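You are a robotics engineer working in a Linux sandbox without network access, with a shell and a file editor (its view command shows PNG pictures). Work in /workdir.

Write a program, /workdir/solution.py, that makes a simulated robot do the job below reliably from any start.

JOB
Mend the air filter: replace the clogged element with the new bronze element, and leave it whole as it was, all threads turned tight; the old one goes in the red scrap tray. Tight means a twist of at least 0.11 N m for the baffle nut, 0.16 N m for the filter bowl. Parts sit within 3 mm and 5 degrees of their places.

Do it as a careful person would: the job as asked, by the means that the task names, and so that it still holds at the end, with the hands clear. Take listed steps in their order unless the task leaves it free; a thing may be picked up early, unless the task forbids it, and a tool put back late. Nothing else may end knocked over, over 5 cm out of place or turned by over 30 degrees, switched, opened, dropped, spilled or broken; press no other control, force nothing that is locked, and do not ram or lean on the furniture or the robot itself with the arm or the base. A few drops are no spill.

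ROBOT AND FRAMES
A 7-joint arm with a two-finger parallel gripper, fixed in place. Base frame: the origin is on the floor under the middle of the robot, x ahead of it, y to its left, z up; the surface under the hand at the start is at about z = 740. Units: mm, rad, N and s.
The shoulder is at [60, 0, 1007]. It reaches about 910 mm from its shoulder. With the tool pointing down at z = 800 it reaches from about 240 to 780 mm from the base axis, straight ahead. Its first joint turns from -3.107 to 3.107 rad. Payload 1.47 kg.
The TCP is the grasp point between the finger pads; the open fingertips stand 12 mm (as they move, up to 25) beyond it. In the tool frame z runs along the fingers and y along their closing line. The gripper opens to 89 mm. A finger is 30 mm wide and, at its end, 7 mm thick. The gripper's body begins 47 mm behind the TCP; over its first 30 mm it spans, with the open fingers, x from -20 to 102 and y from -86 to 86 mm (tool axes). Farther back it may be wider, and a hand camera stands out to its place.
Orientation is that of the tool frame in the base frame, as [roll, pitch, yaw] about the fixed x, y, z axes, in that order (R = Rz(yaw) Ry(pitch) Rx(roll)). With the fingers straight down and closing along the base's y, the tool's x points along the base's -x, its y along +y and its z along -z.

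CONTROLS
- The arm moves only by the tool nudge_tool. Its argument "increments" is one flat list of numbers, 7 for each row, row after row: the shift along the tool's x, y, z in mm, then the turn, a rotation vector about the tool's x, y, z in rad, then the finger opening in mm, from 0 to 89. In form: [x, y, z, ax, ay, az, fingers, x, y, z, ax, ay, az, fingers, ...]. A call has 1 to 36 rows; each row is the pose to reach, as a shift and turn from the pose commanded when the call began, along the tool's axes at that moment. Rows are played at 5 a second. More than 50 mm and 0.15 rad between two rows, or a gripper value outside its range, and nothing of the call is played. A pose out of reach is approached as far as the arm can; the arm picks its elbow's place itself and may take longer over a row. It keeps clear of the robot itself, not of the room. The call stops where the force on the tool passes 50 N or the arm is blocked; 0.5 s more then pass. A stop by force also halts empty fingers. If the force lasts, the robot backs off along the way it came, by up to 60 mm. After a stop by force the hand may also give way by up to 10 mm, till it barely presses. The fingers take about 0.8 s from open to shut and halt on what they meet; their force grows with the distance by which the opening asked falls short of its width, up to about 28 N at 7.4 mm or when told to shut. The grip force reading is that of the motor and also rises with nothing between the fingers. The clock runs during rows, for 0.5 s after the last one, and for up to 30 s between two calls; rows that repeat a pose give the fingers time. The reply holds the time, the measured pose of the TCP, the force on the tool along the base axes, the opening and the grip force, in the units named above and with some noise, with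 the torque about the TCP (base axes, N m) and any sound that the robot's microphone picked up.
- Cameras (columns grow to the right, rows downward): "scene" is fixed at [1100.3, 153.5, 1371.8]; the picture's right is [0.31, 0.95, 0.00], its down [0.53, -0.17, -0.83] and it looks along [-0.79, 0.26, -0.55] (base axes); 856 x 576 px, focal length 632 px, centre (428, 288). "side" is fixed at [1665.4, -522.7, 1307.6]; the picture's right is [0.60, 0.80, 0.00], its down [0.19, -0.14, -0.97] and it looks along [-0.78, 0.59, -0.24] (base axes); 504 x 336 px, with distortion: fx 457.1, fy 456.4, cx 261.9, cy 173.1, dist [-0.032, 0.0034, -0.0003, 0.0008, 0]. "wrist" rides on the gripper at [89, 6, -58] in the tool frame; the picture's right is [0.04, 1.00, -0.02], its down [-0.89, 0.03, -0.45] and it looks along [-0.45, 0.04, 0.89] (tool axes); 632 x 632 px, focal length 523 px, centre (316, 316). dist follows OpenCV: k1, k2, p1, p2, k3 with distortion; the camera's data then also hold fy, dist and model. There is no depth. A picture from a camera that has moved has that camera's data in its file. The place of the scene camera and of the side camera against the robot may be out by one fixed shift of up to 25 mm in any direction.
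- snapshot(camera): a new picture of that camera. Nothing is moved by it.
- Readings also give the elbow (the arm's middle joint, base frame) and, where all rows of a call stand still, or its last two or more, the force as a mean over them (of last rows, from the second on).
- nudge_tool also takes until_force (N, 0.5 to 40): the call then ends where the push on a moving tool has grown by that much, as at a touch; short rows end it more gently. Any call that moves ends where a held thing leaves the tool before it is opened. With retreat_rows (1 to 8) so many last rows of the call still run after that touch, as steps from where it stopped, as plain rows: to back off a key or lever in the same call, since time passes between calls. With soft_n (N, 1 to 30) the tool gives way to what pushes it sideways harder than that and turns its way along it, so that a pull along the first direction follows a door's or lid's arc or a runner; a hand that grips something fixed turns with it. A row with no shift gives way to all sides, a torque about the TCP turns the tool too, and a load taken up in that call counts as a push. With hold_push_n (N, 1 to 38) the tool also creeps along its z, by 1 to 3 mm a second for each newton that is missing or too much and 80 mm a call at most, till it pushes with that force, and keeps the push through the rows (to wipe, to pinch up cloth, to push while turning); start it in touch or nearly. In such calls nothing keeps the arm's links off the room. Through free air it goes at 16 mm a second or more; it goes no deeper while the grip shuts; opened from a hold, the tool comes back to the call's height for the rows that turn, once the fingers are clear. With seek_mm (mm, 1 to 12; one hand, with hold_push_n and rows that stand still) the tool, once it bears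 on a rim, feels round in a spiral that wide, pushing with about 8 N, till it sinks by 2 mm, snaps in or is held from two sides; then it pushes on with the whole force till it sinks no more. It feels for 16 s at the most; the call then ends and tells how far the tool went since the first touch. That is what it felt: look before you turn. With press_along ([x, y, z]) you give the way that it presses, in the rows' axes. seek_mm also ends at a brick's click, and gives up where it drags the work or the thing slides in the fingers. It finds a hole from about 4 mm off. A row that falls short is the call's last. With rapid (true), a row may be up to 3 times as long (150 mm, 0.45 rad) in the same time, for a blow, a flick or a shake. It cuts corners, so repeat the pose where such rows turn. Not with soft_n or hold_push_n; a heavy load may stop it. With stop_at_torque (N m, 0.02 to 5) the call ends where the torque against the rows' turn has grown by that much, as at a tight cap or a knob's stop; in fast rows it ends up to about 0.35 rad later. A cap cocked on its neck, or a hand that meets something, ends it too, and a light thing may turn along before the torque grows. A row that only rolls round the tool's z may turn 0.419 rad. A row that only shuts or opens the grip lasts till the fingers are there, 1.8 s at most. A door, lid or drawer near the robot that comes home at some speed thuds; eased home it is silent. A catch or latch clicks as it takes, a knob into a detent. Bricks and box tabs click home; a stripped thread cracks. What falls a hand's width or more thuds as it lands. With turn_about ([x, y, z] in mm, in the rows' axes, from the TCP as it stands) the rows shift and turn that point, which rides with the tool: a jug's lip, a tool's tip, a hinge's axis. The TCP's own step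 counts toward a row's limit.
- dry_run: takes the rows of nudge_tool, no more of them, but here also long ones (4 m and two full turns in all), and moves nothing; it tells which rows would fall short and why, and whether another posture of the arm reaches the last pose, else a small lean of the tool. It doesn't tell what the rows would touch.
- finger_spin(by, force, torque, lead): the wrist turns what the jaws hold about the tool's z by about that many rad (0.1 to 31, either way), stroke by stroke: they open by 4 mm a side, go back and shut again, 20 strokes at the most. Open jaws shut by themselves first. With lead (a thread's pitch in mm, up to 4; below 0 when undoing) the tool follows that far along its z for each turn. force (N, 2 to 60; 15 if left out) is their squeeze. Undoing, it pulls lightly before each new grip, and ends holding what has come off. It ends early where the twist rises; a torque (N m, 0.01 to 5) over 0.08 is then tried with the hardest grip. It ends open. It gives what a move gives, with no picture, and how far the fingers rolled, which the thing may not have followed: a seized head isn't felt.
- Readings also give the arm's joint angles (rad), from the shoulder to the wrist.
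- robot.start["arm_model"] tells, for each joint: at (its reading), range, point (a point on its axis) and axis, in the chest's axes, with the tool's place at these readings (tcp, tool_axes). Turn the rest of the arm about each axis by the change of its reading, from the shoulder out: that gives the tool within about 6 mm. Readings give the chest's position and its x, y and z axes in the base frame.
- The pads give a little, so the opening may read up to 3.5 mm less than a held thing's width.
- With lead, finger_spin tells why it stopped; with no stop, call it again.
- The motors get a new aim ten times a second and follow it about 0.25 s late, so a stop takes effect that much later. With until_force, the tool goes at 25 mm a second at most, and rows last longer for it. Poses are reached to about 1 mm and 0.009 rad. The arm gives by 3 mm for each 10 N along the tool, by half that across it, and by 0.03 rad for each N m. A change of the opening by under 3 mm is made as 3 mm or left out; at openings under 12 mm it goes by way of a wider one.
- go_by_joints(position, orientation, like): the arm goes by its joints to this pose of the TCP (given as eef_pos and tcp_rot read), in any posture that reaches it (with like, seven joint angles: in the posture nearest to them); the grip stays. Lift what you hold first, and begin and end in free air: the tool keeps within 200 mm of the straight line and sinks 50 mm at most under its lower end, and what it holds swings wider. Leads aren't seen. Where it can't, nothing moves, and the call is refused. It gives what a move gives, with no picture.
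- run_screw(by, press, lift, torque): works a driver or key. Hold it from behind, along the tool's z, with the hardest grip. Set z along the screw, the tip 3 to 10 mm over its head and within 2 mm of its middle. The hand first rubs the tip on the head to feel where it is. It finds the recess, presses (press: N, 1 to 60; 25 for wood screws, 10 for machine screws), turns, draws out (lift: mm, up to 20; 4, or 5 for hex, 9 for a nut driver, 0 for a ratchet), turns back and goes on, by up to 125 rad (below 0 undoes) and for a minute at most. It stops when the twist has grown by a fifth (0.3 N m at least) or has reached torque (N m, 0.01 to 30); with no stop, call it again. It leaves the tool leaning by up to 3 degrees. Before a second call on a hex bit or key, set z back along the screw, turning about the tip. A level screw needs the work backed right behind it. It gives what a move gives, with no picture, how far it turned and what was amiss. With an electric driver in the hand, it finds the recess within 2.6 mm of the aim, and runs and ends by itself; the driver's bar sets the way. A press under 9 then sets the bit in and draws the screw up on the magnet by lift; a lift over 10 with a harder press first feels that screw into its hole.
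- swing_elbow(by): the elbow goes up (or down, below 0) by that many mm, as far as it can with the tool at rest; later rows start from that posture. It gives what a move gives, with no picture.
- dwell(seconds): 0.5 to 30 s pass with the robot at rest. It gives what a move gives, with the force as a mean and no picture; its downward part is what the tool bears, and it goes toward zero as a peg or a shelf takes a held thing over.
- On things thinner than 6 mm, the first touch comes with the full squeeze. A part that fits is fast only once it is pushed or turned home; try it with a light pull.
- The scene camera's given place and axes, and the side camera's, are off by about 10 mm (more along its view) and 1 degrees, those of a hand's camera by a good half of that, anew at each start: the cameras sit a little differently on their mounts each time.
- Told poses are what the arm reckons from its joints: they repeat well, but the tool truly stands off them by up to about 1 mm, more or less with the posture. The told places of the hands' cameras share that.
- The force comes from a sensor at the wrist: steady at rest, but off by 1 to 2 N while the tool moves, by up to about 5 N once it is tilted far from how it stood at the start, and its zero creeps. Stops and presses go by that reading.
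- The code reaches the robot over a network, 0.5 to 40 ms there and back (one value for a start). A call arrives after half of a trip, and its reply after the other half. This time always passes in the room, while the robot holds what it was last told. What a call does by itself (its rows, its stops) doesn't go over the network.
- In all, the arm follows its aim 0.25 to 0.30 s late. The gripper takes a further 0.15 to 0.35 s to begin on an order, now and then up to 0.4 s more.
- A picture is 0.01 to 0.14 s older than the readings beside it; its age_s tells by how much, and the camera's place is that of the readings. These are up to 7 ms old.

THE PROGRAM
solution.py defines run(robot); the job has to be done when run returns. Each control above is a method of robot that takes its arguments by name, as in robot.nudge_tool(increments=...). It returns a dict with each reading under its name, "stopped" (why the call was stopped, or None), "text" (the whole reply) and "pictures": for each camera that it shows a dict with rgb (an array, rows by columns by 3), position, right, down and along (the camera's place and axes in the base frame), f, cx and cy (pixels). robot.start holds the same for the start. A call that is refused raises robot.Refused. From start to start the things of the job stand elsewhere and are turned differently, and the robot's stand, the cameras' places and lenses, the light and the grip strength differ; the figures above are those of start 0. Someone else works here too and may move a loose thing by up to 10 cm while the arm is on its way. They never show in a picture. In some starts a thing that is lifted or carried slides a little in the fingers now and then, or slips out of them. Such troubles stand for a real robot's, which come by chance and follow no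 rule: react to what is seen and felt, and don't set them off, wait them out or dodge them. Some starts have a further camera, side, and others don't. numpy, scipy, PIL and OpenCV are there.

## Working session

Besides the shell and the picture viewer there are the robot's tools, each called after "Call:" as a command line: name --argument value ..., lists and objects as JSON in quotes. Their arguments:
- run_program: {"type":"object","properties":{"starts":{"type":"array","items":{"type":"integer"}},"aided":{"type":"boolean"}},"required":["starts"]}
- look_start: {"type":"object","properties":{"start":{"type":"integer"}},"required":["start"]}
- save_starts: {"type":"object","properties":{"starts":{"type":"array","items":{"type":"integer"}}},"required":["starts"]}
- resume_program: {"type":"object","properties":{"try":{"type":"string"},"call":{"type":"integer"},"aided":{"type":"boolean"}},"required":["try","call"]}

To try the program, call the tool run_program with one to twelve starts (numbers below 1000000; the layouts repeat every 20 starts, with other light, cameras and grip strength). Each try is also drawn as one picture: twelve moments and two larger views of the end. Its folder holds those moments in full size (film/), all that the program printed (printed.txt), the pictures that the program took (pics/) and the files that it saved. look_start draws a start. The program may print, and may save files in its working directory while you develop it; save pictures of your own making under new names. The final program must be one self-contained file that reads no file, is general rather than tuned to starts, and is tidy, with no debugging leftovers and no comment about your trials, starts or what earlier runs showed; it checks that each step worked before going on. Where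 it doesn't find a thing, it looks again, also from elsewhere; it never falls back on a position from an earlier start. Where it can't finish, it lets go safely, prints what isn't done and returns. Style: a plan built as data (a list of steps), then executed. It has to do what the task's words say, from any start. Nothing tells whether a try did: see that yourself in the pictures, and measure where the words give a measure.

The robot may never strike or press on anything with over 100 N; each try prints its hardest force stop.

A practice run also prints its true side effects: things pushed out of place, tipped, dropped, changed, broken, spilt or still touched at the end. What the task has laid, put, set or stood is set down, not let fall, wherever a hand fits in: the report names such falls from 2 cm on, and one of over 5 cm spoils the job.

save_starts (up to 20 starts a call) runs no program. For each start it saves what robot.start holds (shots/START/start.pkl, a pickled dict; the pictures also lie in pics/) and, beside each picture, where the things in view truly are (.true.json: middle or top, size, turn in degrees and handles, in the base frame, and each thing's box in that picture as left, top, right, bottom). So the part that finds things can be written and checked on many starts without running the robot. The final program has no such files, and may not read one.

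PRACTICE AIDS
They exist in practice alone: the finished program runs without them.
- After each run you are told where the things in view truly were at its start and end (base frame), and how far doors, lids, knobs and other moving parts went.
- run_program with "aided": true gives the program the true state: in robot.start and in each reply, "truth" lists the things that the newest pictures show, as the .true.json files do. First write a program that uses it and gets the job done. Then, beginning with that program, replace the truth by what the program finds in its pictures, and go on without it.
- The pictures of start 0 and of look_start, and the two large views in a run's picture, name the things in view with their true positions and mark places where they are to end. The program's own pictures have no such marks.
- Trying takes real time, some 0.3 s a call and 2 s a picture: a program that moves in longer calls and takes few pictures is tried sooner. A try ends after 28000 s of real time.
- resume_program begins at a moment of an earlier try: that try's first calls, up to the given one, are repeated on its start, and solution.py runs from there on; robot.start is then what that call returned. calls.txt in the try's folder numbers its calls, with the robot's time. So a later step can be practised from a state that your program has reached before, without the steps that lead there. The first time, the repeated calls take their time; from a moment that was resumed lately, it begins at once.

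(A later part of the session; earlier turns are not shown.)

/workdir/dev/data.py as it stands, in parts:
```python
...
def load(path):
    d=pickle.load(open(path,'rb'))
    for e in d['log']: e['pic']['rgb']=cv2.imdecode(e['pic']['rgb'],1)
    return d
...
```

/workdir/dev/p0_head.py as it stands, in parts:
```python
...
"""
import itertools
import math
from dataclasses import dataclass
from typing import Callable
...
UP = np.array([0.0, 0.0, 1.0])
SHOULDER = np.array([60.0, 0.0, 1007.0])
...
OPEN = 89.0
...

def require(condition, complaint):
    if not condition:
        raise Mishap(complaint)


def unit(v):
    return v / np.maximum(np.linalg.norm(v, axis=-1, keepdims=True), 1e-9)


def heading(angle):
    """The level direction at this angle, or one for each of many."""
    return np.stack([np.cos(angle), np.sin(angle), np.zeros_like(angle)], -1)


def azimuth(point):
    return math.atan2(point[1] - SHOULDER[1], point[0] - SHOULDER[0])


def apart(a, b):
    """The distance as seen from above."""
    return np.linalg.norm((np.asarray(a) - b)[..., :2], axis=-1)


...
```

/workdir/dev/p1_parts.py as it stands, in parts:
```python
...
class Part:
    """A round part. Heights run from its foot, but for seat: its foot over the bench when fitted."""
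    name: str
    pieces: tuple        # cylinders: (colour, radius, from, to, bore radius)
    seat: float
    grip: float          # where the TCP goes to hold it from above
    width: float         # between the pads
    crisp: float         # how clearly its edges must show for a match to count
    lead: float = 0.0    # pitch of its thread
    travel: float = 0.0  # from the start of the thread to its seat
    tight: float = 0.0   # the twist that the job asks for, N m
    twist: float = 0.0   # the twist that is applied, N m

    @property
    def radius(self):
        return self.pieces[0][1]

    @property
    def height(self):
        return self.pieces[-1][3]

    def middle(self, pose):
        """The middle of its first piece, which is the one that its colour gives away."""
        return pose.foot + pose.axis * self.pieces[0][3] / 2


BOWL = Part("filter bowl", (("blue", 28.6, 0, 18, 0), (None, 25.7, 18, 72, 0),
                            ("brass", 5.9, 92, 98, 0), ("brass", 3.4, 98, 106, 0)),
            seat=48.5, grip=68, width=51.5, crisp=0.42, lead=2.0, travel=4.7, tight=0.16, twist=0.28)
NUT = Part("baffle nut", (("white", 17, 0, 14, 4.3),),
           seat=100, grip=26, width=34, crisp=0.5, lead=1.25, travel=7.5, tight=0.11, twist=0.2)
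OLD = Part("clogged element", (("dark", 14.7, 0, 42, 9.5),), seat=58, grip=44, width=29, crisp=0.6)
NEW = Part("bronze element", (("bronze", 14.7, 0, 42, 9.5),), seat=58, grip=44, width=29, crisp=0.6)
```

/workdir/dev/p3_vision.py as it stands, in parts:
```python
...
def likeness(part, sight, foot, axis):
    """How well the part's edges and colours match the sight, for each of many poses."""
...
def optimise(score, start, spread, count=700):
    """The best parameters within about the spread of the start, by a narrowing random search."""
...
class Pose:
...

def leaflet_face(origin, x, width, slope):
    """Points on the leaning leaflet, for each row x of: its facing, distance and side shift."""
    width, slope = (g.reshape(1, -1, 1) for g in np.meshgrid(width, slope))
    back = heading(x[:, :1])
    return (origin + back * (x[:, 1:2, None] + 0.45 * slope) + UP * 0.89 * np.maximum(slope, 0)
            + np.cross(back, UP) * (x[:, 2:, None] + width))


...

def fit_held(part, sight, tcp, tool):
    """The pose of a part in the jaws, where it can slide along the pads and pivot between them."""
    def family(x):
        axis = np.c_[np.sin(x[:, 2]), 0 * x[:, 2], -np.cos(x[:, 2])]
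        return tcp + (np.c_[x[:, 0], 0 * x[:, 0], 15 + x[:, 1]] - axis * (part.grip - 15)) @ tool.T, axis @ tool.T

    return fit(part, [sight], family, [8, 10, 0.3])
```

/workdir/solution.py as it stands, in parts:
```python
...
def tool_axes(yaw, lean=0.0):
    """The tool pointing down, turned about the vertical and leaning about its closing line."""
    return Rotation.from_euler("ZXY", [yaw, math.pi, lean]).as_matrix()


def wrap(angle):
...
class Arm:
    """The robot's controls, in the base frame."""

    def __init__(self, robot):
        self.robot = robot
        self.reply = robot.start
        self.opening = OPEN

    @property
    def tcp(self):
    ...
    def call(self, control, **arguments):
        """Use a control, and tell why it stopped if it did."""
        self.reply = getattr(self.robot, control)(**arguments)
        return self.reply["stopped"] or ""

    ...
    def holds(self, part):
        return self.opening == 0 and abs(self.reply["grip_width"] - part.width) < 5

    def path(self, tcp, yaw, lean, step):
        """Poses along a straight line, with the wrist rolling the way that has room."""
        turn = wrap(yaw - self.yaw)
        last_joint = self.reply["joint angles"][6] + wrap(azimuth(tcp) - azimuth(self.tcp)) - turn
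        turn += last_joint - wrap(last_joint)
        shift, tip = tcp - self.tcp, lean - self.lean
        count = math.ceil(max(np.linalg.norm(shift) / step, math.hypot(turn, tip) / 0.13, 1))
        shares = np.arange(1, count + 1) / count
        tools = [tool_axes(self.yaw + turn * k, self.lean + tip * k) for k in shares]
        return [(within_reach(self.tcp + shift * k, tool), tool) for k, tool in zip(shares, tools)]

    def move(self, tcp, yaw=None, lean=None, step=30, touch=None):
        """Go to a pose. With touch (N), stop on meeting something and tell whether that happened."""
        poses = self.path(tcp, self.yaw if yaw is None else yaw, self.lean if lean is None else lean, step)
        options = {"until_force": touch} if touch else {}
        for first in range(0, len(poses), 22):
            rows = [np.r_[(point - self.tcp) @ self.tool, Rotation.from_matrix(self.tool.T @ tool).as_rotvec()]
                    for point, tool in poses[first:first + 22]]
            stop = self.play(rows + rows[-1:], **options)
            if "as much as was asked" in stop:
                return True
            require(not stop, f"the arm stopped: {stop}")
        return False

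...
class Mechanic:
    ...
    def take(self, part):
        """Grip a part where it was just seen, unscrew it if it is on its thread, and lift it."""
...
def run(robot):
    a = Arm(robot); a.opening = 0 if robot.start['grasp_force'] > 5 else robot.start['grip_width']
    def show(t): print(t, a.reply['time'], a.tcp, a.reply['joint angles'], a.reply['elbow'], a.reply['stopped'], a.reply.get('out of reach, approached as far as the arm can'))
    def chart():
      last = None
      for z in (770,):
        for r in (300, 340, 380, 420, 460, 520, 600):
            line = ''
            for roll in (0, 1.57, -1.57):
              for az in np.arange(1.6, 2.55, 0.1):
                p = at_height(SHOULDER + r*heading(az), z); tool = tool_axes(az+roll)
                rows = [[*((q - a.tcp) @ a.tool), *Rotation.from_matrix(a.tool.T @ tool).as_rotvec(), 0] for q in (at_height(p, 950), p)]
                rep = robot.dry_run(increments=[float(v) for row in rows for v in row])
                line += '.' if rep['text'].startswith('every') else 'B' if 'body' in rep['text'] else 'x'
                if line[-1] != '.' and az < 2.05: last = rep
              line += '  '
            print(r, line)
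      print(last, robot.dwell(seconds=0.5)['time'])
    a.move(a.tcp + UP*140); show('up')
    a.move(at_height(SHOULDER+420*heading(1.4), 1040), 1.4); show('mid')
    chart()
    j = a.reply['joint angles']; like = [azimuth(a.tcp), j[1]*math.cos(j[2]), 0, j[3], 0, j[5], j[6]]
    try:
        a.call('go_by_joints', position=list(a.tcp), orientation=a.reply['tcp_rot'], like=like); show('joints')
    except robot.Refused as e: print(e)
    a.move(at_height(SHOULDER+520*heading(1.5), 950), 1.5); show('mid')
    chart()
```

View /workdir/tmp/b.png

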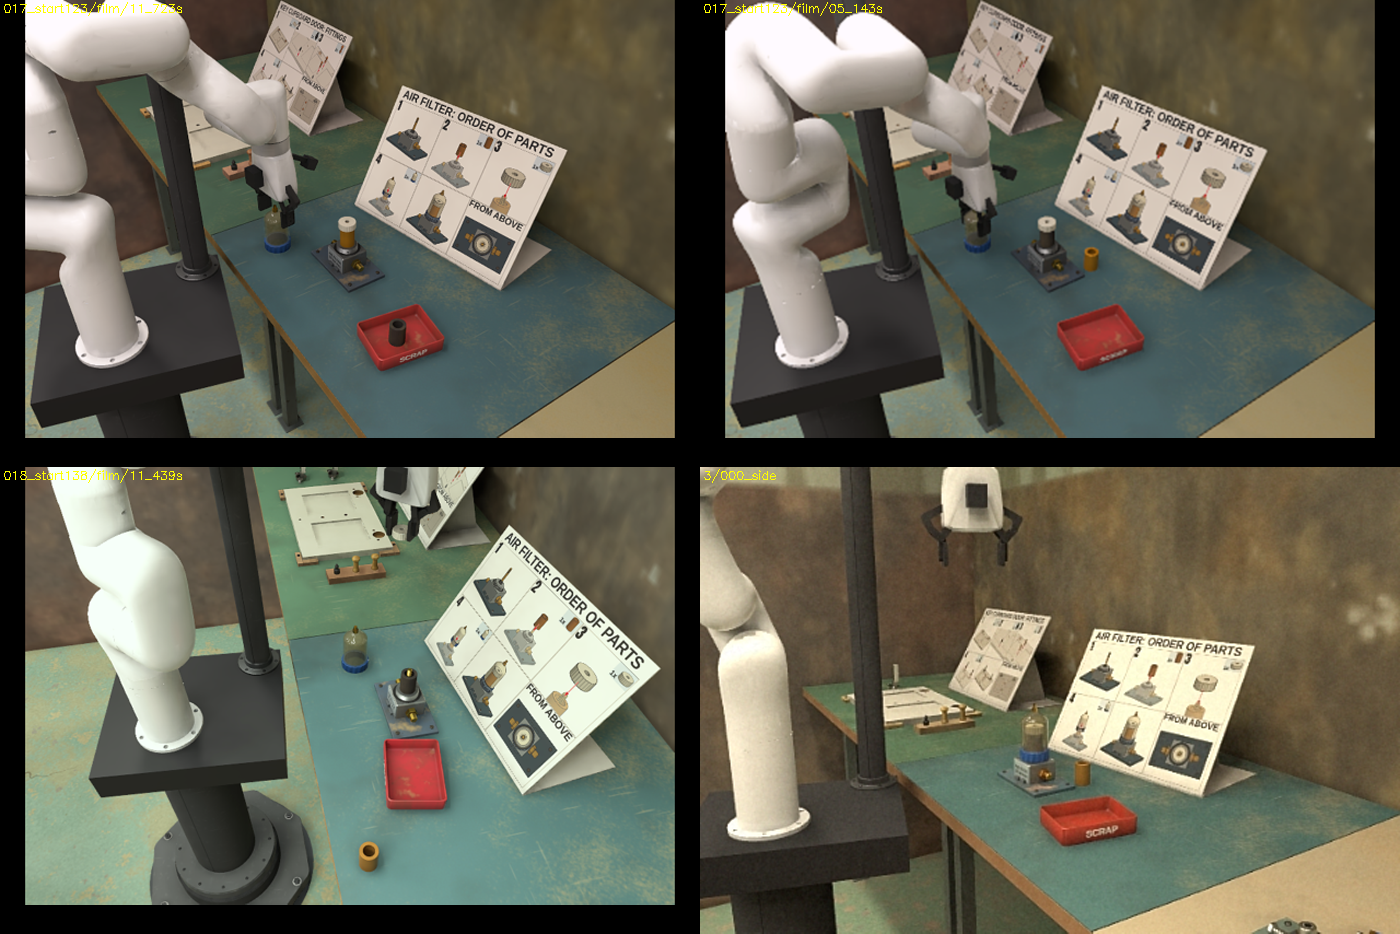

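```bash
cd /workdir; for s in 125 128 139; do echo == $s; grep -n -B2 -A1 "left the tool" runs/015_start$s/trace.txt | cut -c1-170; grep MOVED runs/015_start$s/trace.txt | cut -c1-200; done; echo; grep -h "in hand" runs/01[45]*/trace.txt | grep -v "tilt 4" | awk '{$NF="";print}' | sed 's/in hand//' | cut -c1-50 | paste - - - | head -50; grep -h MOVED runs/01[45]*/trace.txt | cut -c1-200
```

```text
== 125
192-514.0 nudge_tool mount>take>move {'until_force': 25} [ 408.3 -256.7   64.5] w 28.3 28.1 F [-0.3, -0.4, -1.0] Tz 0.0 j7 0.0  
193-515.5 nudge_tool carry_to>travel>move  [ 407.6 -257.   172. ] w 28.3 28.1 F [-0.1, -0.4, -0.9] Tz 0.0 j7 0.1  
194:516.7 nudge_tool carry_to>travel>move  [ 429.1 -169.6  172.7] w 0.0 17.3 F [-0.1, -0.3, 0.0] Tz 0.0 j7 0.1  stopped in row 4: the held thing left the tool; the comman
195-518.1 nudge_tool withdraw>let_go>set_fingers  [ 429.  -169.5  172.3] w 48.7 0.0 F [-0.2, -0.4, -0.1] Tz 0.0 j7 0.1  
== 128
199-637.0 nudge_tool mount>take>set_fingers  [ 426.5 -129.2   44.2] w 29.2 26.2 F [0.2, -0.6, 0.4] Tz -0.0 j7 0.5  
200-638.7 nudge_tool mount>take>move {'until_force': 25} [ 426.  -129.5   64.1] w 28.8 26.6 F [0.3, -0.3, -0.7] Tz -0.0 j7 0.5  
201:640.0 nudge_tool carry_to>travel>move  [ 426.  -129.6  172. ] w 0.0 21.4 F [-0.1, -0.1, -0.1] Tz -0.0 j7 0.6  stopped in row 5: the held thing left the tool; the comm
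202-641.5 nudge_tool withdraw>let_go>set_fingers  [ 425.8 -129.7  172. ] w 48.8 0.1 F [0.0, -0.5, 0.3] Tz -0.0 j7 0.6  
== 139
133-   in hand baffle nut [ 0.8 -0.6 -2.4] tilt 0 t 495.9
134-   fit filter bowl 1 [ 20.1 434.1 735.3] tilt 0 score 0.00 False [ 2.1 -4.9  0.3]
135:498.8 nudge_tool park>set_down>move {'until_force': 5} [306.1 558.6 104.6] w 0.0 17.6 F [0.9, 0.1, 0.3] Tz -0.0 j7 0.9  stopped in row 7: the held thing left the tool
136-500.3 nudge_tool withdraw>let_go>set_fingers  [306.  558.5 104.3] w 53.7 0.0 F [0.7, 0.3, 0.1] Tz -0.0 j7 0.9  

 filter bowl [0.4 0.5 0.5] tilt 	 baffle nut [ 0.2 0.3 -1.4] tilt 	 clogged element [ 0.3 0.8 -0.1] tilt 
 bronze element [-0.7 0.7 0.1] tilt 	 baffle nut [-0.4 0.9 0.1] tilt 	 filter bowl [1.2 0.5 0.3] tilt 
 filter bowl [-0.4 0.5 1.4] tilt 	 filter bowl [0.7 0.2 2.5] tilt 	 baffle nut [-0.4 -0.4 0.6] tilt 
 clogged element [ 0.7 0.4 -0.2] tilt 	 bronze element [-0.3 -0.2 0.2] tilt 	 baffle nut [-0.3 0.1 -0. ] tilt 
 filter bowl [0.2 0.2 0.1] tilt 	 filter bowl [-0.8 -0.9 1.7] tilt 0 t 	 baffle nut [ 0.5 -0.4 -0.5] tilt 0 t 
 clogged element [-0.2 -0.2 0.4] tilt 0 t 	 bronze element [-0.1 -0.4 0.7] tilt 0 t 	 baffle nut [-0.1 -0.8 0.3] tilt 0 t 
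 filter bowl [-0.4 -0.8 0.6] tilt 0 t 	 filter bowl [0. 0.4 0.1] tilt 0 t 	 baffle nut [-0.8 0.4 0.5] tilt 0 t 
 clogged element [-0.6 -0.4 0.4] tilt 1 t 	 bronze element [-0. -0.1 0.2] tilt 0 t 	 baffle nut [-0.9 0.5 0.5] tilt 0 t 
 filter bowl [0. 0.2 1.6] tilt 0 t 	 baffle nut [0.3 0.3 0.2] tilt 0 t 	 clogged element [-0.3 -0.1 0.4] tilt 0 t 
 bronze element [ 0.2 0.2 -0.3] tilt 0 t 	 baffle nut [-0.4 0.3 0.5] tilt 1 t 	 filter bowl [ 1.1 0.5 -0. ] tilt 0 t 
 filter bowl [0.1 0.4 2.2] tilt 1 t 	 baffle nut [-1.1 -0.4 -4.2] tilt 0 t 	 clogged element [-0.4 -0.6 0.9] tilt 0 t 
 filter bowl [0.6 0.7 2.9] tilt 0 t 	 baffle nut [ 0.5 1. -0.4] tilt 1 t 	 clogged element [0.2 1.2 0.5] tilt 0 t 
 bronze element [-0.6 0.6 0.9] tilt 0 t 	 baffle nut [-0.7 1.1 0.8] tilt 0 t 	 filter bowl [0.2 0.8 0.5] tilt 0 t 
 filter bowl [1.3 1.9 2. ] tilt 0 t 	 baffle nut [0.8 1.8 2. ] tilt 0 t 	 clogged element [0.2 1.9 0.9] tilt 1 t 
 bronze element [1.3 1.7 0.1] tilt 1 t 	 baffle nut [1.4 1.1 0.4] tilt 0 t 	 filter bowl [ 0.3 1.7 -0.4] tilt 0 t 
 filter bowl [ 1.5 -0. -0.4] tilt 0 t 	 baffle nut [-0. -0. -0.6] tilt 0 t 	 clogged element [-0.6 0.2 -0. ] tilt 0 t 
 bronze element [-0.4 -0.2 1.4] tilt 0 t 	 baffle nut [ 0.3 0.4 -0.1] tilt 0 t 	 filter bowl [0.3 0.7 0.8] tilt 1 t 
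 filter bowl [ 0.2 -0.6 -0.3] tilt 0 t 	 baffle nut [-0.6 -0.4 -0.4] tilt 1 t 	 clogged element [ 0. -0.8 0.4] tilt 0 t 
 bronze element [-0.1 -0.9 -0.2] tilt 0 t 	 baffle nut [-0.2 -0. 0.3] tilt 0 t 	 filter bowl [ 0.8 -0.6 -1. ] tilt 0 t 
 filter bowl [ 0.6 -1. 0.8] tilt 0 t 	 baffle nut [ 0.6 -1.1 -0.9] tilt 0 t 	 baffle nut [ 0.8 -1.3 -0.2] tilt 0 t 
 baffle nut [ 0.7 -0.8 -0.8] tilt 0 t 	 baffle nut [ 0.7 -0.8 -0.8] tilt 0 t 	 baffle nut [ 0.7 -0.8 -0.8] tilt 0 t 
 baffle nut [ 1.1 -1.2 -0.9] tilt 0 t 	 baffle nut [ 1.1 -1.2 -0.9] tilt 0 t 	 baffle nut [ 0.3 -1.5 -0.5] tilt 0 t 
 baffle nut [-0.5 -0.2 0.1] tilt 0 t 	 baffle nut [ 0.6 -0.7 -0.4] tilt 1 t 	 baffle nut [-1.1 -0.8 -0.4] tilt 0 t 
 baffle nut [ 1.2 -0.9 -0.3] tilt 1 t 	 baffle nut [-0.4 -0.4 -0.6] tilt 0 t 	 baffle nut [ 1.2 -1. -0.5] tilt 0 t 
 baffle nut [-0.5 -0.4 -0.3] tilt 0 t 	 baffle nut [ 1.4 -0.7 0.1] tilt 0 t 	 baffle nut [ 1.1 0.4 -0.7] tilt 0 t 
 baffle nut [ 0.2 -0.8 -0.4] tilt 0 t 	 baffle nut [ 1.3 -0.2 -0.6] tilt 0 t 	 baffle nut [-0.6 0.3 0.2] tilt 0 t 
 baffle nut [-0.7 -0.8 -0.7] tilt 0 t 	 baffle nut [-1. -1.4 -0.3] tilt 0 t 	 baffle nut [ 0.3 -1.4 -0.4] tilt 0 t 
 baffle nut [-0.9 -0.8 -0.4] tilt 0 t 	 baffle nut [ 0.9 -0.3 -0.4] tilt 0 t 	 baffle nut [ 1. 0. -0.2] tilt 0 t 
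 baffle nut [-0. -0.1 -0.3] tilt 0 t 	 baffle nut [0. 0.6 0.2] tilt 0 t 	 baffle nut [-0.7 0.4 -0.2] tilt 0 t 
 baffle nut [-0. -1. -0.2] tilt 0 t 	 baffle nut [-0.3 -0.3 -0.6] tilt 0 t 	 baffle nut [ 1.4 -0.5 0. ] tilt 0 t 
 baffle nut [-0.2 -1.1 -0.4] tilt 1 t 	 baffle nut [ 0.7 -0.4 0.1] tilt 0 t 	 baffle nut [ 1.1 0.5 -0.2] tilt 0 t 
 baffle nut [ 1.5 -1. -0.9] tilt 0 t 	 baffle nut [ 1.7 -1. -0.8] tilt 0 t 	 baffle nut [ 1.7 -1. -0.9] tilt 0 t 
 baffle nut [ 1.7 -1. -0.8] tilt 0 t 	 baffle nut [ 0.6 -1.1 0.4] tilt 0 t 	 baffle nut [-0. -1. -0.5] tilt 0 t 
 baffle nut [ 0.8 -0.4 -0.3] tilt 0 t 	 baffle nut [-0.3 -1. -0.3] tilt 0 t 	 baffle nut [ 1.4 -0.6 -0.2] tilt 0 t 
 baffle nut [-0.1 -1.1 0.2] tilt 0 t 	 baffle nut [ 1.4 -1.3 -0.5] tilt 0 t 	 baffle nut [-0.1 -0.7 -0.5] tilt 0 t 
 baffle nut [ 1.3 -0.1 -0. ] tilt 0 t 	 baffle nut [ 0.8 -1.5 0.1] tilt 0 t 	 baffle nut [ 0.1 -0.7 0.3] tilt 0 t 
 baffle nut [ 0.9 -0.9 0. ] tilt 0 t 	 baffle nut [-0.9 -0.8 -0.2] tilt 0 t 	 baffle nut [ 1.4 -0.3 -0.4] tilt 0 t 
 baffle nut [-0. -0.2 -0.4] tilt 0 t 	 baffle nut [ 0.8 -0.2 -0.3] tilt 0 t 	 baffle nut [ 1.3 0.1 -0.3] tilt 0 t 
 baffle nut [-0.8 -0.5 -0.3] tilt 1 t 	 baffle nut [ 0.9 -1.1 0.1] tilt 0 t 	 baffle nut [-0.4 -0.1 0.2] tilt 0 t 
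 baffle nut [-1. -0.4 -0.3] tilt 0 t 	 baffle nut [ 1.4 -0.8 -0.6] tilt 0 t 	 baffle nut [-1. -0.8 -0. ] tilt 0 t 
 baffle nut [ 1.4 -0.9 -0.1] tilt 0 t 	 baffle nut [ 0.4 -0.9 -0.6] tilt 0 t 	 baffle nut [ 1.1 0.3 -0.6] tilt 0 t 
 baffle nut [-1. -0.2 -0.1] tilt 0 t 	 baffle nut [-1. 0.4 -0.2] tilt 0 t 	 baffle nut [-0.8 -0.2 0.3] tilt 0 t 
 baffle nut [-0. -1.1 -0.9] tilt 0 t 	 baffle nut [-0.9 -0.6 -0.7] tilt 0 t 	 baffle nut [ 1.8 -0.9 -0.6] tilt 0 t 
 baffle nut [-0.4 -0.3 -0.1] tilt 0 t 	 baffle nut [ 1.6 -0.7 -0.2] tilt 1 t 	 baffle nut [ 0.9 0.3 -0.4] tilt 1 t 
 baffle nut [ 0.9 -1.7 -0.1] tilt 0 t 	 clogged element [ 0.7 -1.3 0.7] tilt 0 t 	 bronze element [ 0.9 -1.5 0.8] tilt 0 t 
 baffle nut [ 0. -0.5 1.4] tilt 0 t 	 filter bowl [ 0.8 -0.9 0.4] tilt 0 t 	 filter bowl [ 0.4 -1.3 0.9] tilt 0 t 
 baffle nut [ 0.8 -0.6 -2.4] tilt 0 t 	 clogged element [ 1.2 -0.4 0.9] tilt 0 t 	 bronze element [ 0.4 -0.9 -1.3] tilt 0 t 
 baffle nut [ 1.2 -0.6 -0.5] tilt 0 t 	 filter bowl [ 0.3 -1.1 0.1] tilt 0 t 	
MOVED baffle nut [429. 283. 747.] [358. 299. 747.] tilt 0 t 684.9
MOVED filter bowl [-54. 445. 798.] [-46. 542. 798.] tilt 0 t 697.9 tcp [-52.6 445.  883.7]
```

```bash
cd /workdir && cat dev/data.py dev/t_held.py; python3 - <<'E'
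import pickle
for s,n in ((125,'bronze element'),(128,'bronze element'),(139,'baffle nut')):
    d=pickle.load(open(f'/workdir/runs/015_start{s}/log.pkl','rb')); last=None
    print(s,d['F'],d['T'])
    for i,e in enumerate(d['log']):
        t=e['known'].get(n)
        if t and t['centre']!=last: print('  ',i,e['time'],e['tag'],t['centre'],t['yaw'],t['tilt']); last=t['centre']
print(t)
E
```

```text
import pickle,glob,cv2,numpy as np
def load(path):
    d=pickle.load(open(path,'rb'))
    for e in d['log']: e['pic']['rgb']=cv2.imdecode(e['pic']['rgb'],1)
    return d
PATHS={int(p.split('start')[1].split('/')[0]):p for p in glob.glob('/workdir/runs/009_start*/log.pkl')+glob.glob('/workdir/runs/012_start*/log.pkl')}
def sheet(ims,n,w,out):
    ims=[cv2.resize(i,(w,int(w*i.shape[0]/i.shape[1])),interpolation=cv2.INTER_AREA) for i in ims]
    h=max(i.shape[0] for i in ims); ims=[np.pad(i,((0,h-i.shape[0]),(0,0),(0,0))) for i in ims]
    while len(ims)%n: ims.append(np.zeros_like(ims[0]))
    cv2.imwrite(out,np.vstack([np.hstack(ims[i:i+n]) for i in range(0,len(ims),n)])[:,:,::-1])
from data import *
import time,sys
exec(''.join(open(f).read() for f in ('p0_head.py','p1_parts.py','p2_view.py','p3_vision.py')))
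M=pickle.load(open('mounts.pkl','rb'))
PARTS={p.name:p for p in (BOWL,NUT,OLD,NEW)}
def bench_colour(d):
    px=[]
    for e in d['log'][:4]:
        v=View(e['pic']); c,ok=v.rectify(v.rgb,level_grid(d['F'],d['T'],170,5)); px.append(c[ok])
    return np.median(np.concatenate(px),0)
def coarse(S,sig):
    import copy
    c=copy.copy(S); c.slopes=cv2.GaussianBlur(S.slopes,(0,0),sig)*sig/1.5; return c
def held(part,S,tcp,tool,start,spread,count=700):
    def family(x):
        x=x+start
        axis = np.c_[np.sin(x[:, 2]), 0 * x[:, 2], -np.cos(x[:, 2])]
        return tcp + (np.c_[x[:, 0], 0 * x[:, 0], 15 + x[:, 1]] - axis * (part.grip - 15)) @ tool.T, axis @ tool.T
    sc=lambda x: [1,0.4]@np.array(likeness(part,S,*family(x)))
    b=optimise(sc,0,spread,count); return b+start, sc(b[None])[0]
rng=np.random.default_rng(1)
res={}
for s in sorted(PATHS):
    d=load(PATHS[s]); T=d['T']; bc=bench_colour(d)
    e=[e for e in d['log'] if e['tag']=='done'][0]
    print(s,[np.round(np.array(e['known'][n]['centre'][:2])-d['F']).tolist() for n in ('bronze element','baffle nut')],end='; ')
    for e in d['log']:
        k=e['tag'].split(' ')[0]; n=[p for p in PARTS if e['tag'].endswith(p)]
        if not n or k not in ('over',): continue
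        part=PARTS[n[0]]; S=Sight(e['pic'],M[s],bc); t=e['known'][n[0]]; foot=np.array([*t['centre'][:2],t['foot_top_z'][0]],float)
        tr=e['R'].T@(foot-e['p']); true=np.array([tr[0],tr[2]-part.grip,0])
        loc,sl=held(part,S,e['p'],e['R'],true,[1.5,1.5,0.03],300)
        st=true+rng.uniform(-1,1,3)*[5,6,0.2]
        g,sg=held(part,coarse(S,3),e['p'],e['R'],st,[9,10,0.35],1500); g,sg=held(part,S,e['p'],e['R'],g,[2,2,0.05],300)
        res.setdefault(n[0],[]).append([*((loc-true)*[1,1,57]),sl,*((g-true)*[1,1,57]),sg])
np.set_printoptions(precision=2,suppress=True,linewidth=170)
for k,v in res.items(): print(k); print(np.array(v))
125 [461.43130283 -35.51459984] 730.3
   0 0.0 survey>find_filter>scene_hints [408.0, -256.0, 751.0] -7.0 0
   25 523.8 mount>locate [418.0, -222.0, 751.0] -1.0 0
   30 551.8 mount>lower_onto_filter [461.0, -36.0, 880.0] 25.0 0
   31 571.4 mount>check_seat [462.0, -35.0, 809.0] 26.0 0
128 [436.69912559  28.88356565] 742.6999999999999
   0 0.0 survey>find_filter>scene_hints [426.0, -129.0, 763.0] 30.0 0
   25 648.8 mount>locate [442.0, -184.0, 756.0] 10.0 90
139 [177.91037362 459.78139522] 735.3
   0 0.0 survey>find_filter>scene_hints [177.0, 461.0, 844.0] -3.0 0
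   17 495.9 set_aside>park>set_down [307.0, 559.0, 875.0] -143.0 0
   18 507.5 set_aside>locate [303.0, 559.0, 742.0] -144.0 0
   36 646.3 mount>lower_onto_filter [177.0, 461.0, 871.0] -65.0 0
   37 886.2 mount>check_seat [177.0, 461.0, 842.0] -71.0 0
{'name': 'baffle nut', 'centre': [177.0, 461.0, 842.0], 'size': [35.0, 35.0, 14.0], 'yaw': -71.0, 'tilt': 0, 'foot_top_z': [835.0, 849.0]}
```

```bash
cd /workdir && for r in 014_start100 014_start112 015_start121 015_start123 015_start125 015_start128 015_start131 015_start135 015_start136 015_start137 015_start138 015_start139; do echo "== $r"; grep finger_spin runs/$r/trace.txt | python3 -c "
import sys,re
o=[]
for l in sys.stdin:
    m=re.search(r\"'lead': (-?[\d.]+).*?\[ *(-?[\d.]+) +(-?[\d.]+) +(-?[\d.]+) *\] w ([\d.]+) ([\d.]+) .* j7 (-?[\d.]+) (-?[\d.]+) ?(.*)\",l)
    o.append('%s z%s w%s r%s %s'%(m[1],m[4],m[5],m[8],m[9][:16]))
print(' | '.join(o))"; done; grep -n "unscrew" runs/015_start135/trace.txt | head -24 | cut -c1-200
```

```text
== 014_start100
-2.0 z122.8 w64.4 r-12.5  | -2.0 z127. w50.8 r-3.5 it has come off  | -1.25 z128.9 w52.5 r-12.5  | -1.25 z131.9 w52.5 r-12.5  | -1.25 z138.4 w35.3 r-9.9 it has come off  | 1.25 z131.5 w53.1 r18.3  | 1.25 z129.4 w53.1 r15.7  | 1.25 z129.5 w52.5 r3.6 the twist at the | 2.0 z116.6 w64.7 r15.6 the twist at the | -2.0 z121.6 w65.7 r-12.5  | -2.0 z127.7 w50.8 r-6.6 it has come off  | 2.0 z118.7 w64.7 r15.6 the twist at the
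== 014_start112
-2.0 z122.4 w65.2 r-12.5  | -2.0 z129.5 w52.0 r-6.5 it has come off  | -1.25 z129.5 w52.4 r-12.5  | -1.25 z131.3 w52.0 r-12.5  | -1.25 z134. w52.0 r-12.5  | -1.25 z138.8 w35.2 r-3.3 it has come off  | 1.25 z131.2 w52.8 r18.5  | 1.25 z127.9 w51.6 r15.7  | 1.25 z127.6 w52.4 r3.6 the twist at the | 2.0 z117.1 w65.2 r15.4 the twist at the
== 015_start121
-2.0 z121.8 w64.4 r-12.5  | -2.0 z128.1 w51.3 r-6.1 it has come off  | -1.25 z128.5 w51.9 r-12.5  | -1.25 z131.1 w53.1 r-12.5  | -1.25 z137.5 w34.8 r-3.7 it has come off  | 1.25 z131.6 w51.6 r18.2  | 1.25 z127.7 w51.6 r15.7  | 1.25 z126.6 w51.6 r3.6 the twist at the | 2.0 z117.7 w64.4 r15.5 the twist at the
== 015_start123
-2.0 z126.1 w52.0 r-12.5 it has come off  | -1.25 z129.1 w51.6 r-12.5  | -1.25 z131.9 w51.6 r-12.5  | -1.25 z134.1 w51.6 r-12.5  | -1.25 z139.8 w34.0 r-3.7 it has come off  | 1.25 z130.6 w51.6 r18.2  | 1.25 z127.5 w51.6 r15.7  | 1.25 z126.8 w51.6 r3.6 the twist at the
== 015_start125
-2.0 z122.5 w65.3 r-12.5  | -2.0 z128. w52.1 r-5.9 it has come off  | -1.25 z129. w52.1 r-12.5  | -1.25 z130.9 w52.1 r-12.5  | -1.25 z132.8 w52.1 r-12.5  | -1.25 z138.5 w35.3 r-3.0 it has come off  | 1.25 z131.4 w51.6 r18.3  | 1.25 z128.1 w51.6 r15.7  | 1.25 z127.5 w51.6 r3.6 the twist at the | 2.0 z116.2 w66.0 r15.6 the twist at the
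== 015_start128
-2.0 z121.1 w66.4 r-12.5  | -2.0 z125.2 w64.0 r-12.4  | -2.0 z126.8 w65.2 r-12.4  | -2.0 z127.6 w50.8 r-7.5 it has come off  | -1.25 z128.4 w51.6 r-12.5  | -1.25 z131.7 w51.6 r-12.5  | -1.25 z139.2 w34.0 r-12.4 it has come off 
== 015_start131
-2.0 z121.1 w65.6 r-12.5  | -2.0 z123.5 w65.6 r-3.6 it turns too har | -2.0 z128.9 w51.6 r-8.6 it has come off  | -1.25 z129.1 w51.6 r-12.0  | -1.25 z132.4 w51.6 r-12.5  | -1.25 z137.3 w34.0 r-6.5 it has come off  | 1.25 z132. w51.6 r10.3  | 1.25 z129.6 w51.6 r12.1  | 1.25 z128. w51.6 r13.1  | 1.25 z127.2 w51.6 r2.0 the twist at the | 2.0 z118.8 w64.4 r9.8  | 2.0 z118.1 w64.4 r5.9 the twist at the
== 015_start135
-2.0 z123. w65.1 r-12.5  | -2.0 z126.9 w65.1 r-9.8  | -2.0 z130.6 w64.0 r-12.5  | -2.0 z134.5 w64.7 r-12.5  | -2.0 z130.9 w64.4 r-12.5  | -2.0 z128.5 w52.3 r-4.3 it has come off  | -1.25 z131.3 w51.5 r-12.5  | -1.25 z134.7 w51.5 r-12.5  | -1.25 z136.7 w51.5 r-12.5  | -1.25 z140.7 w33.9 r-3.7 it has come off  | 1.25 z129. w51.5 r18.3  | 1.25 z125.8 w51.5 r15.7  | 1.25 z125.2 w51.5 r3.7 the twist at the | 2.0 z116.9 w65.1 r15.6 the twist at the
== 015_start136
-2.0 z125.2 w52.1 r-12.5 it has come off  | -1.25 z128.5 w51.2 r-12.5  | -1.25 z132. w52.5 r-12.4  | -1.25 z138.1 w35.3 r-6.3 it has come off  | 1.25 z131.1 w52.5 r11.9  | 1.25 z127.9 w53.1 r15.1  | 1.25 z125.9 w52.5 r10.5 the twist at the | 2.0 z117.3 w64.5 r13.4  | 2.0 z116.6 w64.0 r1.9 the twist at the
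== 015_start137
-2.0 z121.5 w65.0 r-12.5  | -2.0 z125.7 w51.7 r-3.5 it has come off  | -1.25 z128.4 w51.7 r-12.5  | -1.25 z131.7 w51.7 r-12.5  | -1.25 z138. w33.8 r-12.5 it has come off  | 1.25 z131.3 w51.7 r18.2  | 1.25 z129.1 w51.7 r15.7  | 1.25 z129.1 w51.7 r3.6 the twist at the | 2.0 z115.7 w64.2 r15.4 the twist at the
== 015_start138
-2.0 z120. w64.8 r-12.5  | -2.0 z126.7 w51.6 r-3.5 it has come off  | -1.25 z127.1 w51.6 r-12.5  | -1.25 z130.9 w51.6 r-12.2  | -1.25 z132.6 w51.6 r-12.5  | -1.25 z138. w34.0 r-3.1 it has come off  | 1.25 z133.1 w51.6 r18.2  | 1.25 z130.4 w51.6 r15.7  | 1.25 z130. w51.6 r3.6 the twist at the | 2.0 z119.1 w64.3 r15.8 the twist at the
== 015_start139
-2.0 z120.2 w64.8 r-12.5  | -2.0 z127.6 w52.4 r-7.7 it has come off  | -1.25 z127.8 w51.6 r-8.9  | -1.25 z129.6 w51.6 r-8.4  | -1.25 z131.4 w51.6 r-12.5  | -1.25 z137.2 w34.3 r-3.3 it has come off  | 1.25 z132.1 w51.6 r9.4  | 1.25 z128.6 w51.6 r15.2  | 1.25 z126.7 w51.6 r13.0  | 1.25 z126.7 w51.6 r0.2 the twist at the | 2.0 z117.9 w65.6 r13.4  | 2.0 z117.5 w65.6 r1.9 the twist at the
72:132.4 finger_spin set_aside>take>unscrew {'by': -12.5, 'force': 28, 'lead': -2.0} [144. 520. 123.] w 65.1 0.1 F [0.1, -0.2, 0.2] Tz 0.0 j7 -2.6 -12.5 
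73:133.7 nudge_tool take>unscrew>set_fingers  [144. 520. 123.] w 61.2 0.2 F [-0.1, -0.1, 0.3] Tz 0.0 j7 -2.6  
74:134.7 nudge_tool unscrew>settle>move  [144.  520.  119.9] w 61.2 0.0 F [-0.2, -0.1, 0.3] Tz 0.0 j7 -2.6  
75:135.6 nudge_tool unscrew>settle>move  [145.1 520.2 121.1] w 61.2 0.1 F [-0.4, 0.0, 0.3] Tz 0.0 j7 -2.6  
76:136.6 nudge_tool unscrew>settle>move  [143.9 521.  121. ] w 61.2 0.0 F [0.0, -0.3, 0.2] Tz 0.0 j7 -2.6  
77:205.7 finger_spin set_aside>take>unscrew {'by': -12.5, 'force': 28, 'lead': -2.0} [143.9 519.3 126.9] w 65.1 0.0 F [-0.1, 0.0, 0.4] Tz 0.0 j7 -2.9 -9.8 
78:207.1 nudge_tool take>unscrew>set_fingers  [143.9 519.3 126.9] w 61.2 0.0 F [0.0, -0.1, 0.5] Tz 0.0 j7 -2.9  
79:208.0 nudge_tool unscrew>settle>move  [144.6 520.4 121.5] w 61.2 0.0 F [-0.1, 0.1, 0.3] Tz 0.0 j7 -2.9  
80:280.6 finger_spin set_aside>take>unscrew {'by': -12.5, 'force': 28, 'lead': -2.0} [143.7 518.8 130.6] w 64.0 0.0 F [0.1, 0.0, 0.4] Tz 0.0 j7 -2.8 -12.5 
81:281.9 nudge_tool take>unscrew>set_fingers  [143.7 518.8 130.6] w 60.8 0.1 F [0.0, 0.0, 0.3] Tz 0.0 j7 -2.8  
82:282.9 nudge_tool unscrew>settle>move  [145.  520.3 121.5] w 60.8 0.1 F [0.0, 0.0, 0.6] Tz 0.0 j7 -2.8  
83:355.5 finger_spin set_aside>take>unscrew {'by': -12.5, 'force': 28, 'lead': -2.0} [143.9 518.1 134.5] w 64.7 0.1 F [0.0, 0.2, 0.3] Tz 0.0 j7 -2.8 -12.5 
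84:356.9 nudge_tool take>unscrew>set_fingers  [143.9 518.1 134.6] w 62.0 0.0 F [-0.1, 0.0, 0.2] Tz 0.0 j7 -2.8  
85:357.8 nudge_tool unscrew>settle>move  [144.6 519.9 121.1] w 62.0 0.0 F [-0.2, 0.0, 0.4] Tz 0.0 j7 -2.8  
86:431.1 finger_spin set_aside>take>unscrew {'by': -12.5, 'force': 28, 'lead': -2.0} [143.9 519.4 130.9] w 64.4 0.1 F [0.0, 0.1, 0.3] Tz 0.0 j7 -2.7 -12.5 
87:432.4 nudge_tool take>unscrew>set_fingers  [143.9 519.4 130.9] w 61.6 0.2 F [-0.2, 0.1, 0.2] Tz 0.0 j7 -2.7  
88:433.4 nudge_tool unscrew>settle>move  [144.  520.2 120.9] w 61.6 0.2 F [-0.1, -0.1, 0.3] Tz 0.0 j7 -2.7  
89:481.2 finger_spin set_aside>take>unscrew {'by': -12.5, 'force': 28, 'lead': -2.0} [144.2 518.6 128.5] w 52.3 27.5 F [-0.2, -0.1, -0.6] Tz -0.0 j7 -0.9 -4.3 it has come off its thread and is still h
120:568.8 finger_spin set_aside>take>unscrew {'by': -12.5, 'force': 28, 'lead': -1.25} [144.  520.1 131.3] w 51.5 0.1 F [-0.3, 0.1, 0.0] Tz -0.0 j7 -2.5 -12.5 
121:570.2 nudge_tool take>unscrew>set_fingers  [144.  520.1 131.3] w 43.7 0.1 F [-0.2, 0.0, 0.2] Tz -0.0 j7 -2.5  
122:571.2 nudge_tool unscrew>settle>move  [144.  520.1 129.4] w 43.7 0.1 F [-0.1, -0.2, 0.3] Tz -0.0 j7 -2.5  
123:635.1 finger_spin set_aside>take>unscrew {'by': -12.5, 'force': 28, 'lead': -1.25} [143.9 519.7 134.7] w 51.5 0.0 F [-0.4, -0.2, 0.4] Tz -0.0 j7 -2.5 -12.5 
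124:636.3 nudge_tool take>unscrew>set_fingers  [143.9 519.7 134.7] w 43.7 0.0 F [-0.4, 0.0, 0.5] Tz -0.0 j7 -2.5  
125:637.3 nudge_tool unscrew>settle>move  [143.8 520.  131.4] w 43.7 0.0 F [-0.3, -0.2, 0.3] Tz -0.0 j7 -2.5  
```

```bash
cd /workdir && mkdir -p bak && cp -r dev bak/dev_ctx3 && python3 - <<'E'
import re
p='/workdir/dev/p3_vision.py'; s=open(p).read()
a=s.index('    @property\n    def tilt(self):'); b=s.index('def leaflet_face')
s=s[:a]+'''    @property
    def tilt(self):
        return math.acos(np.clip(self.axis[2], -1, 1))

    @property
    def bearing(self):
        return math.atan2(self.axis[1], self.axis[0])


def best_of(poses):
    """The convincing poses, best first."""
    return sorted((pose for pose in poses if pose.convincing), key=lambda pose: -pose.score)


def fit(part, sights, guess, shift, rise=0, turn=0, tip=0):
    """The pose that matches the sights best, within about so much of a guess."""
    def poses(rows):
        tilt = guess.tilt + rows[:, 4:]
        axis = heading(guess.bearing + rows[:, 3]) * np.sin(tilt) + UP * np.cos(tilt)
        return part.middle(guess) + rows[:, :3] - axis * part.pieces[0][3] / 2, axis

    def match(rows):
        return np.mean([likeness(part, sight, *poses(rows)) for sight in sights], axis=0)

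    best = optimise(lambda rows: [1, 0.4] @ match(rows), 0, [shift, shift, rise, turn, tip])[None]
    (foot,), (axis,) = poses(best)
    edges, tint = match(best)[:, 0]
    return Pose(foot, axis, edges + 0.4 * tint, edges > part.crisp, edges > part.crisp and tint > 0.2)


def fit_standing(part, sights, point, shift, rise=0):
    return fit(part, sights, Pose(point, UP), shift, rise)


def fit_lying(part, sights, point, shift, rise=0):
    """The pose of a part on its side, with the middle of its first piece about over the point."""
    guess = Pose(point + [-part.pieces[0][3] / 2, 0, part.radius], heading(0.0))
    return fit(part, sights, guess, shift, rise, turn=math.pi)


'''+s[b:]
s=s[:s.index('\n\ndef fit_held')]
open(p,'w').write(s)

p='/workdir/dev/p0_head.py'; s=open(p).read()
s=s.replace('import itertools\n','import contextlib\nimport itertools\n')
s=s.replace('''def require(''','''class OutOfReach(Mishap):
    """The arm fell short of a pose."""


def require(''')
open(p,'w').write(s)

p='/workdir/dev/p1_parts.py'; s=open(p).read()
s=s.replace('grip=44','grip=31').replace('grip=68','grip=66')
s=s.replace('''        return pose.foot + pose.axis * self.pieces[0][3] / 2
''','''        return pose.foot + pose.axis * self.pieces[0][3] / 2

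    def lowest(self, pose):
        """The height of what it rests on."""
        return pose.foot[2] - self.radius * math.sin(pose.tilt)
''')
open(p,'w').write(s)
E
cat > dev/p4_arm.py <<'E'


def tool_axes(yaw, lean=0.0):
    """The tool pointing down, turned about the vertical and leaning about its closing line.

    The camera is on the side that yaw points to, and a lean above 0 raises it.
    """
    return Rotation.from_euler("ZXY", [yaw, math.pi, lean]).as_matrix()


def wrap(angle):
    return (angle + math.pi) % math.tau - math.pi


@dataclass(frozen=True)
class Stance:
    """A pose of the hand."""
    tcp: np.ndarray
    yaw: float
    lean: float = 0.0

    @property
    def tool(self):
        return tool_axes(self.yaw, self.lean)

    @property
    def wrist(self):
        along = self.tool[:, 2]
        flange = self.tcp - 247 * along
        return flange + 76 * unit(np.cross(np.cross(along, SHOULDER - flange), along))

    @property
    def overreach(self):
        return max(np.linalg.norm(self.wrist - SHOULDER) - 643, 0)

    def shifted(self, by):
        return replace(self, tcp=self.tcp + by)

    def raised(self, by):
        return self.shifted(UP * by)

    def at_height(self, z):
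        return self.raised(z - self.tcp[2])

    def within_reach(self):
        """The nearest stance on the line from the shoulder's axis that the arm can take."""
        outward = heading(azimuth(self.tcp))
        stance = self.shifted(outward * max(270 - apart(self.tcp, SHOULDER), 0))
        while stance.overreach and apart(stance.tcp, SHOULDER) > 270:
            stance = stance.shifted(-outward * (stance.overreach + 0.1))
        return stance

    def clearance(self, points, opening):
        """The least distance from the hand and wrist to the points; below 0 for a point inside."""
        boxes = np.array([  # in the tool's axes: x from, x to, half of y, z to
            (-15, 15, opening / 2 + 12, 25), (-18, 18, 86, -8), (-40, 40, 86, -47),
            (-20, 102, 30, -47), (-75, 105, 60, -77)])
        x, y, z = ((points - self.tcp) @ self.tool).T[:, :, None]
        gaps = np.array([np.maximum(boxes[:, 0] - x, x - boxes[:, 1]), abs(y) - boxes[:, 2],
                         np.maximum(z - boxes[:, 3], -300 - z)])
        to_boxes = np.linalg.norm(np.maximum(gaps, 0), axis=0) + np.minimum(gaps.max(0), 0)
        return np.c_[to_boxes, np.linalg.norm(points - self.wrist, axis=1) - 95].min(initial=999)


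class Arm:
    """The robot's controls, in the base frame."""

    def __init__(self, robot):
        self.robot = robot
        self.reply = robot.start
        self.opening = OPEN

    @property
    def tcp(self):
        return np.array(self.reply["eef_pos"], float)

    @property
    def tool(self):
        return Rotation.from_euler("xyz", self.reply["tcp_rot"]).as_matrix()

    @property
    def stance(self):
        tool = self.tool
        return Stance(self.tcp, math.atan2(tool[0, 1], -tool[1, 1]), math.atan2(tool[2, 0], -tool[2, 2]))

    @property
    def joints(self):
        return np.array(self.reply["joint angles"], float)

    def call(self, control, **arguments):
        """Use a control, and tell why it stopped if it did."""
        self.reply = getattr(self.robot, control)(**arguments)
        return self.reply["stopped"] or ""

    def picture(self, camera="wrist"):
        return self.robot.snapshot(camera=camera)["pictures"][camera]

    def rows(self, stances):
        tcp, tool = self.tcp, self.tool
        return [np.r_[(stance.tcp - tcp) @ tool, Rotation.from_matrix(tool.T @ stance.tool).as_rotvec()]
                for stance in stances]

    def increments(self, rows):
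        return [float(value) for row in rows for value in (*row, self.opening)]

    def play(self, rows, **options):
        return self.call("nudge_tool", increments=self.increments(rows), **options)

    def set_fingers(self, opening):
        self.opening = opening
        self.play(np.zeros((1, 6)))

    def holds(self, part):
        return self.opening == 0 and -5 < self.reply["grip_width"] - part.width < 7

    def path(self, goal, step):
        """Stances along a straight line, with the wrist rolling the way that has room."""
        now = self.stance
        turn = wrap(goal.yaw - now.yaw)
        last_joint = self.joints[6] + wrap(azimuth(goal.tcp) - azimuth(now.tcp)) - turn
        turn += last_joint - wrap(last_joint)
        shift, tip = goal.tcp - now.tcp, goal.lean - now.lean
        count = math.ceil(max(np.linalg.norm(shift) / step, math.hypot(turn, tip) / 0.13, 1))
        return [Stance(now.tcp + shift * k, now.yaw + turn * k, now.lean + tip * k).within_reach()
                for k in np.arange(1, count + 1) / count]

    def can_reach(self, goal):
        way = self.path(goal.at_height(max(self.tcp[2], goal.tcp[2] + 70)), 40)[::-3][::-1]
        return "would fall short" not in self.robot.dry_run(increments=self.increments(self.rows(way + [goal])))

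    def move(self, goal, step=30, touch=None):
        """Go to a stance. With touch (N), stop on meeting something and tell whether that happened."""
        way = self.path(goal, step)
        options = {"until_force": touch} if touch else {}
        for first in range(0, len(way), 22):
            stretch = way[first:first + 22]
            stop = self.play(self.rows(stretch + stretch[-1:]), **options)
            if "as much as was asked" in stop:
                return True
            require(not stop, f"the arm stopped: {stop}")
            miss, = self.rows(stretch[-1:])
            if np.linalg.norm(miss[:3]) > 5 or np.linalg.norm(miss[3:]) > 0.06:
                raise OutOfReach("the arm can't get there")
        return False

    def settle(self, goal):
        """Go to a stance, and make up for what the move fell short by."""
        for _ in range(3):
            self.move(goal)
            if np.linalg.norm(self.tcp - goal.within_reach().tcp) < 0.8:
                break

    def untwist(self):
        """Bring the upper arm and forearm back to the middle of their turning, the hand staying put."""
        position, orientation = self.reply["eef_pos"], self.reply["tcp_rot"]
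        for _ in range(8):
            upper, fore = np.clip(self.joints[[2, 4]], -0.5, 0.5)
            if max(abs(upper), abs(fore)) < 0.4:
                break
            like = self.joints + [upper, 0, -upper, 0, -fore, 0, 0]
            self.call("go_by_joints", position=position, orientation=orientation, like=like.tolist())
E
cat > dev/e9.py <<'E'


def run(robot):
    a = Arm(robot); a.opening = 0 if robot.start['grasp_force'] > 5 else robot.start['grip_width']
    def show(t): print(t, a.reply['time'], a.tcp, a.reply['joint angles'], a.reply['elbow'], a.reply['stopped'], a.reply.get('out of reach, approached as far as the arm can'))
    _c = a.call
    def call(c, **k):
        s = _c(c, **k)
        if c != 'nudge_tool': show(c)
        return s
    a.call = call
    a.move(a.stance.raised(140)); show('up')
    a.move(Stance(at_height(SHOULDER+480*heading(1.2), 1040), 1.2)); show('mid')
    try: a.untwist()
    except robot.Refused as e: print(e)
    a.move(Stance(at_height(SHOULDER+480*heading(1.2), 1040), 1.2+2.8)); show('mid')
    print([a.can_reach(Stance(at_height(SHOULDER+480*heading(1.2), 800), 1.2+r)) for r in (-2.8, -2, 0, 3.1)])
    a.move(Stance(at_height(SHOULDER+480*heading(1.2), 960), 1.2)); show('mid')
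    for lean in (-0.6, 0.97):
      for r in (350, 420, 500, 600):
        print(lean, r, ''.join('.' if a.can_reach(Stance(at_height(SHOULDER+r*heading(1.0), 775), 1.0+roll, lean)) else 'x' for roll in np.linspace(-3, 3, 13)))
    for roll in (-1.57, 1.57, 0.8, 0.2):
        for lean in (0.97, 0):
            try: a.move(Stance(at_height(SHOULDER+450*heading(0.7), 900), 0.7+roll, lean))
            except Mishap as e: print(e)
            show(f'{roll} {lean}')
E
cd dev; cat p0_head.py p4_arm.py e9.py | sed 's/from dataclasses import dataclass/from dataclasses import dataclass, replace/' > ../solution.py; sed -i 's/from dataclasses import dataclass$/from dataclasses import dataclass, replace/' p0_head.py
```

```text
(no output)
```

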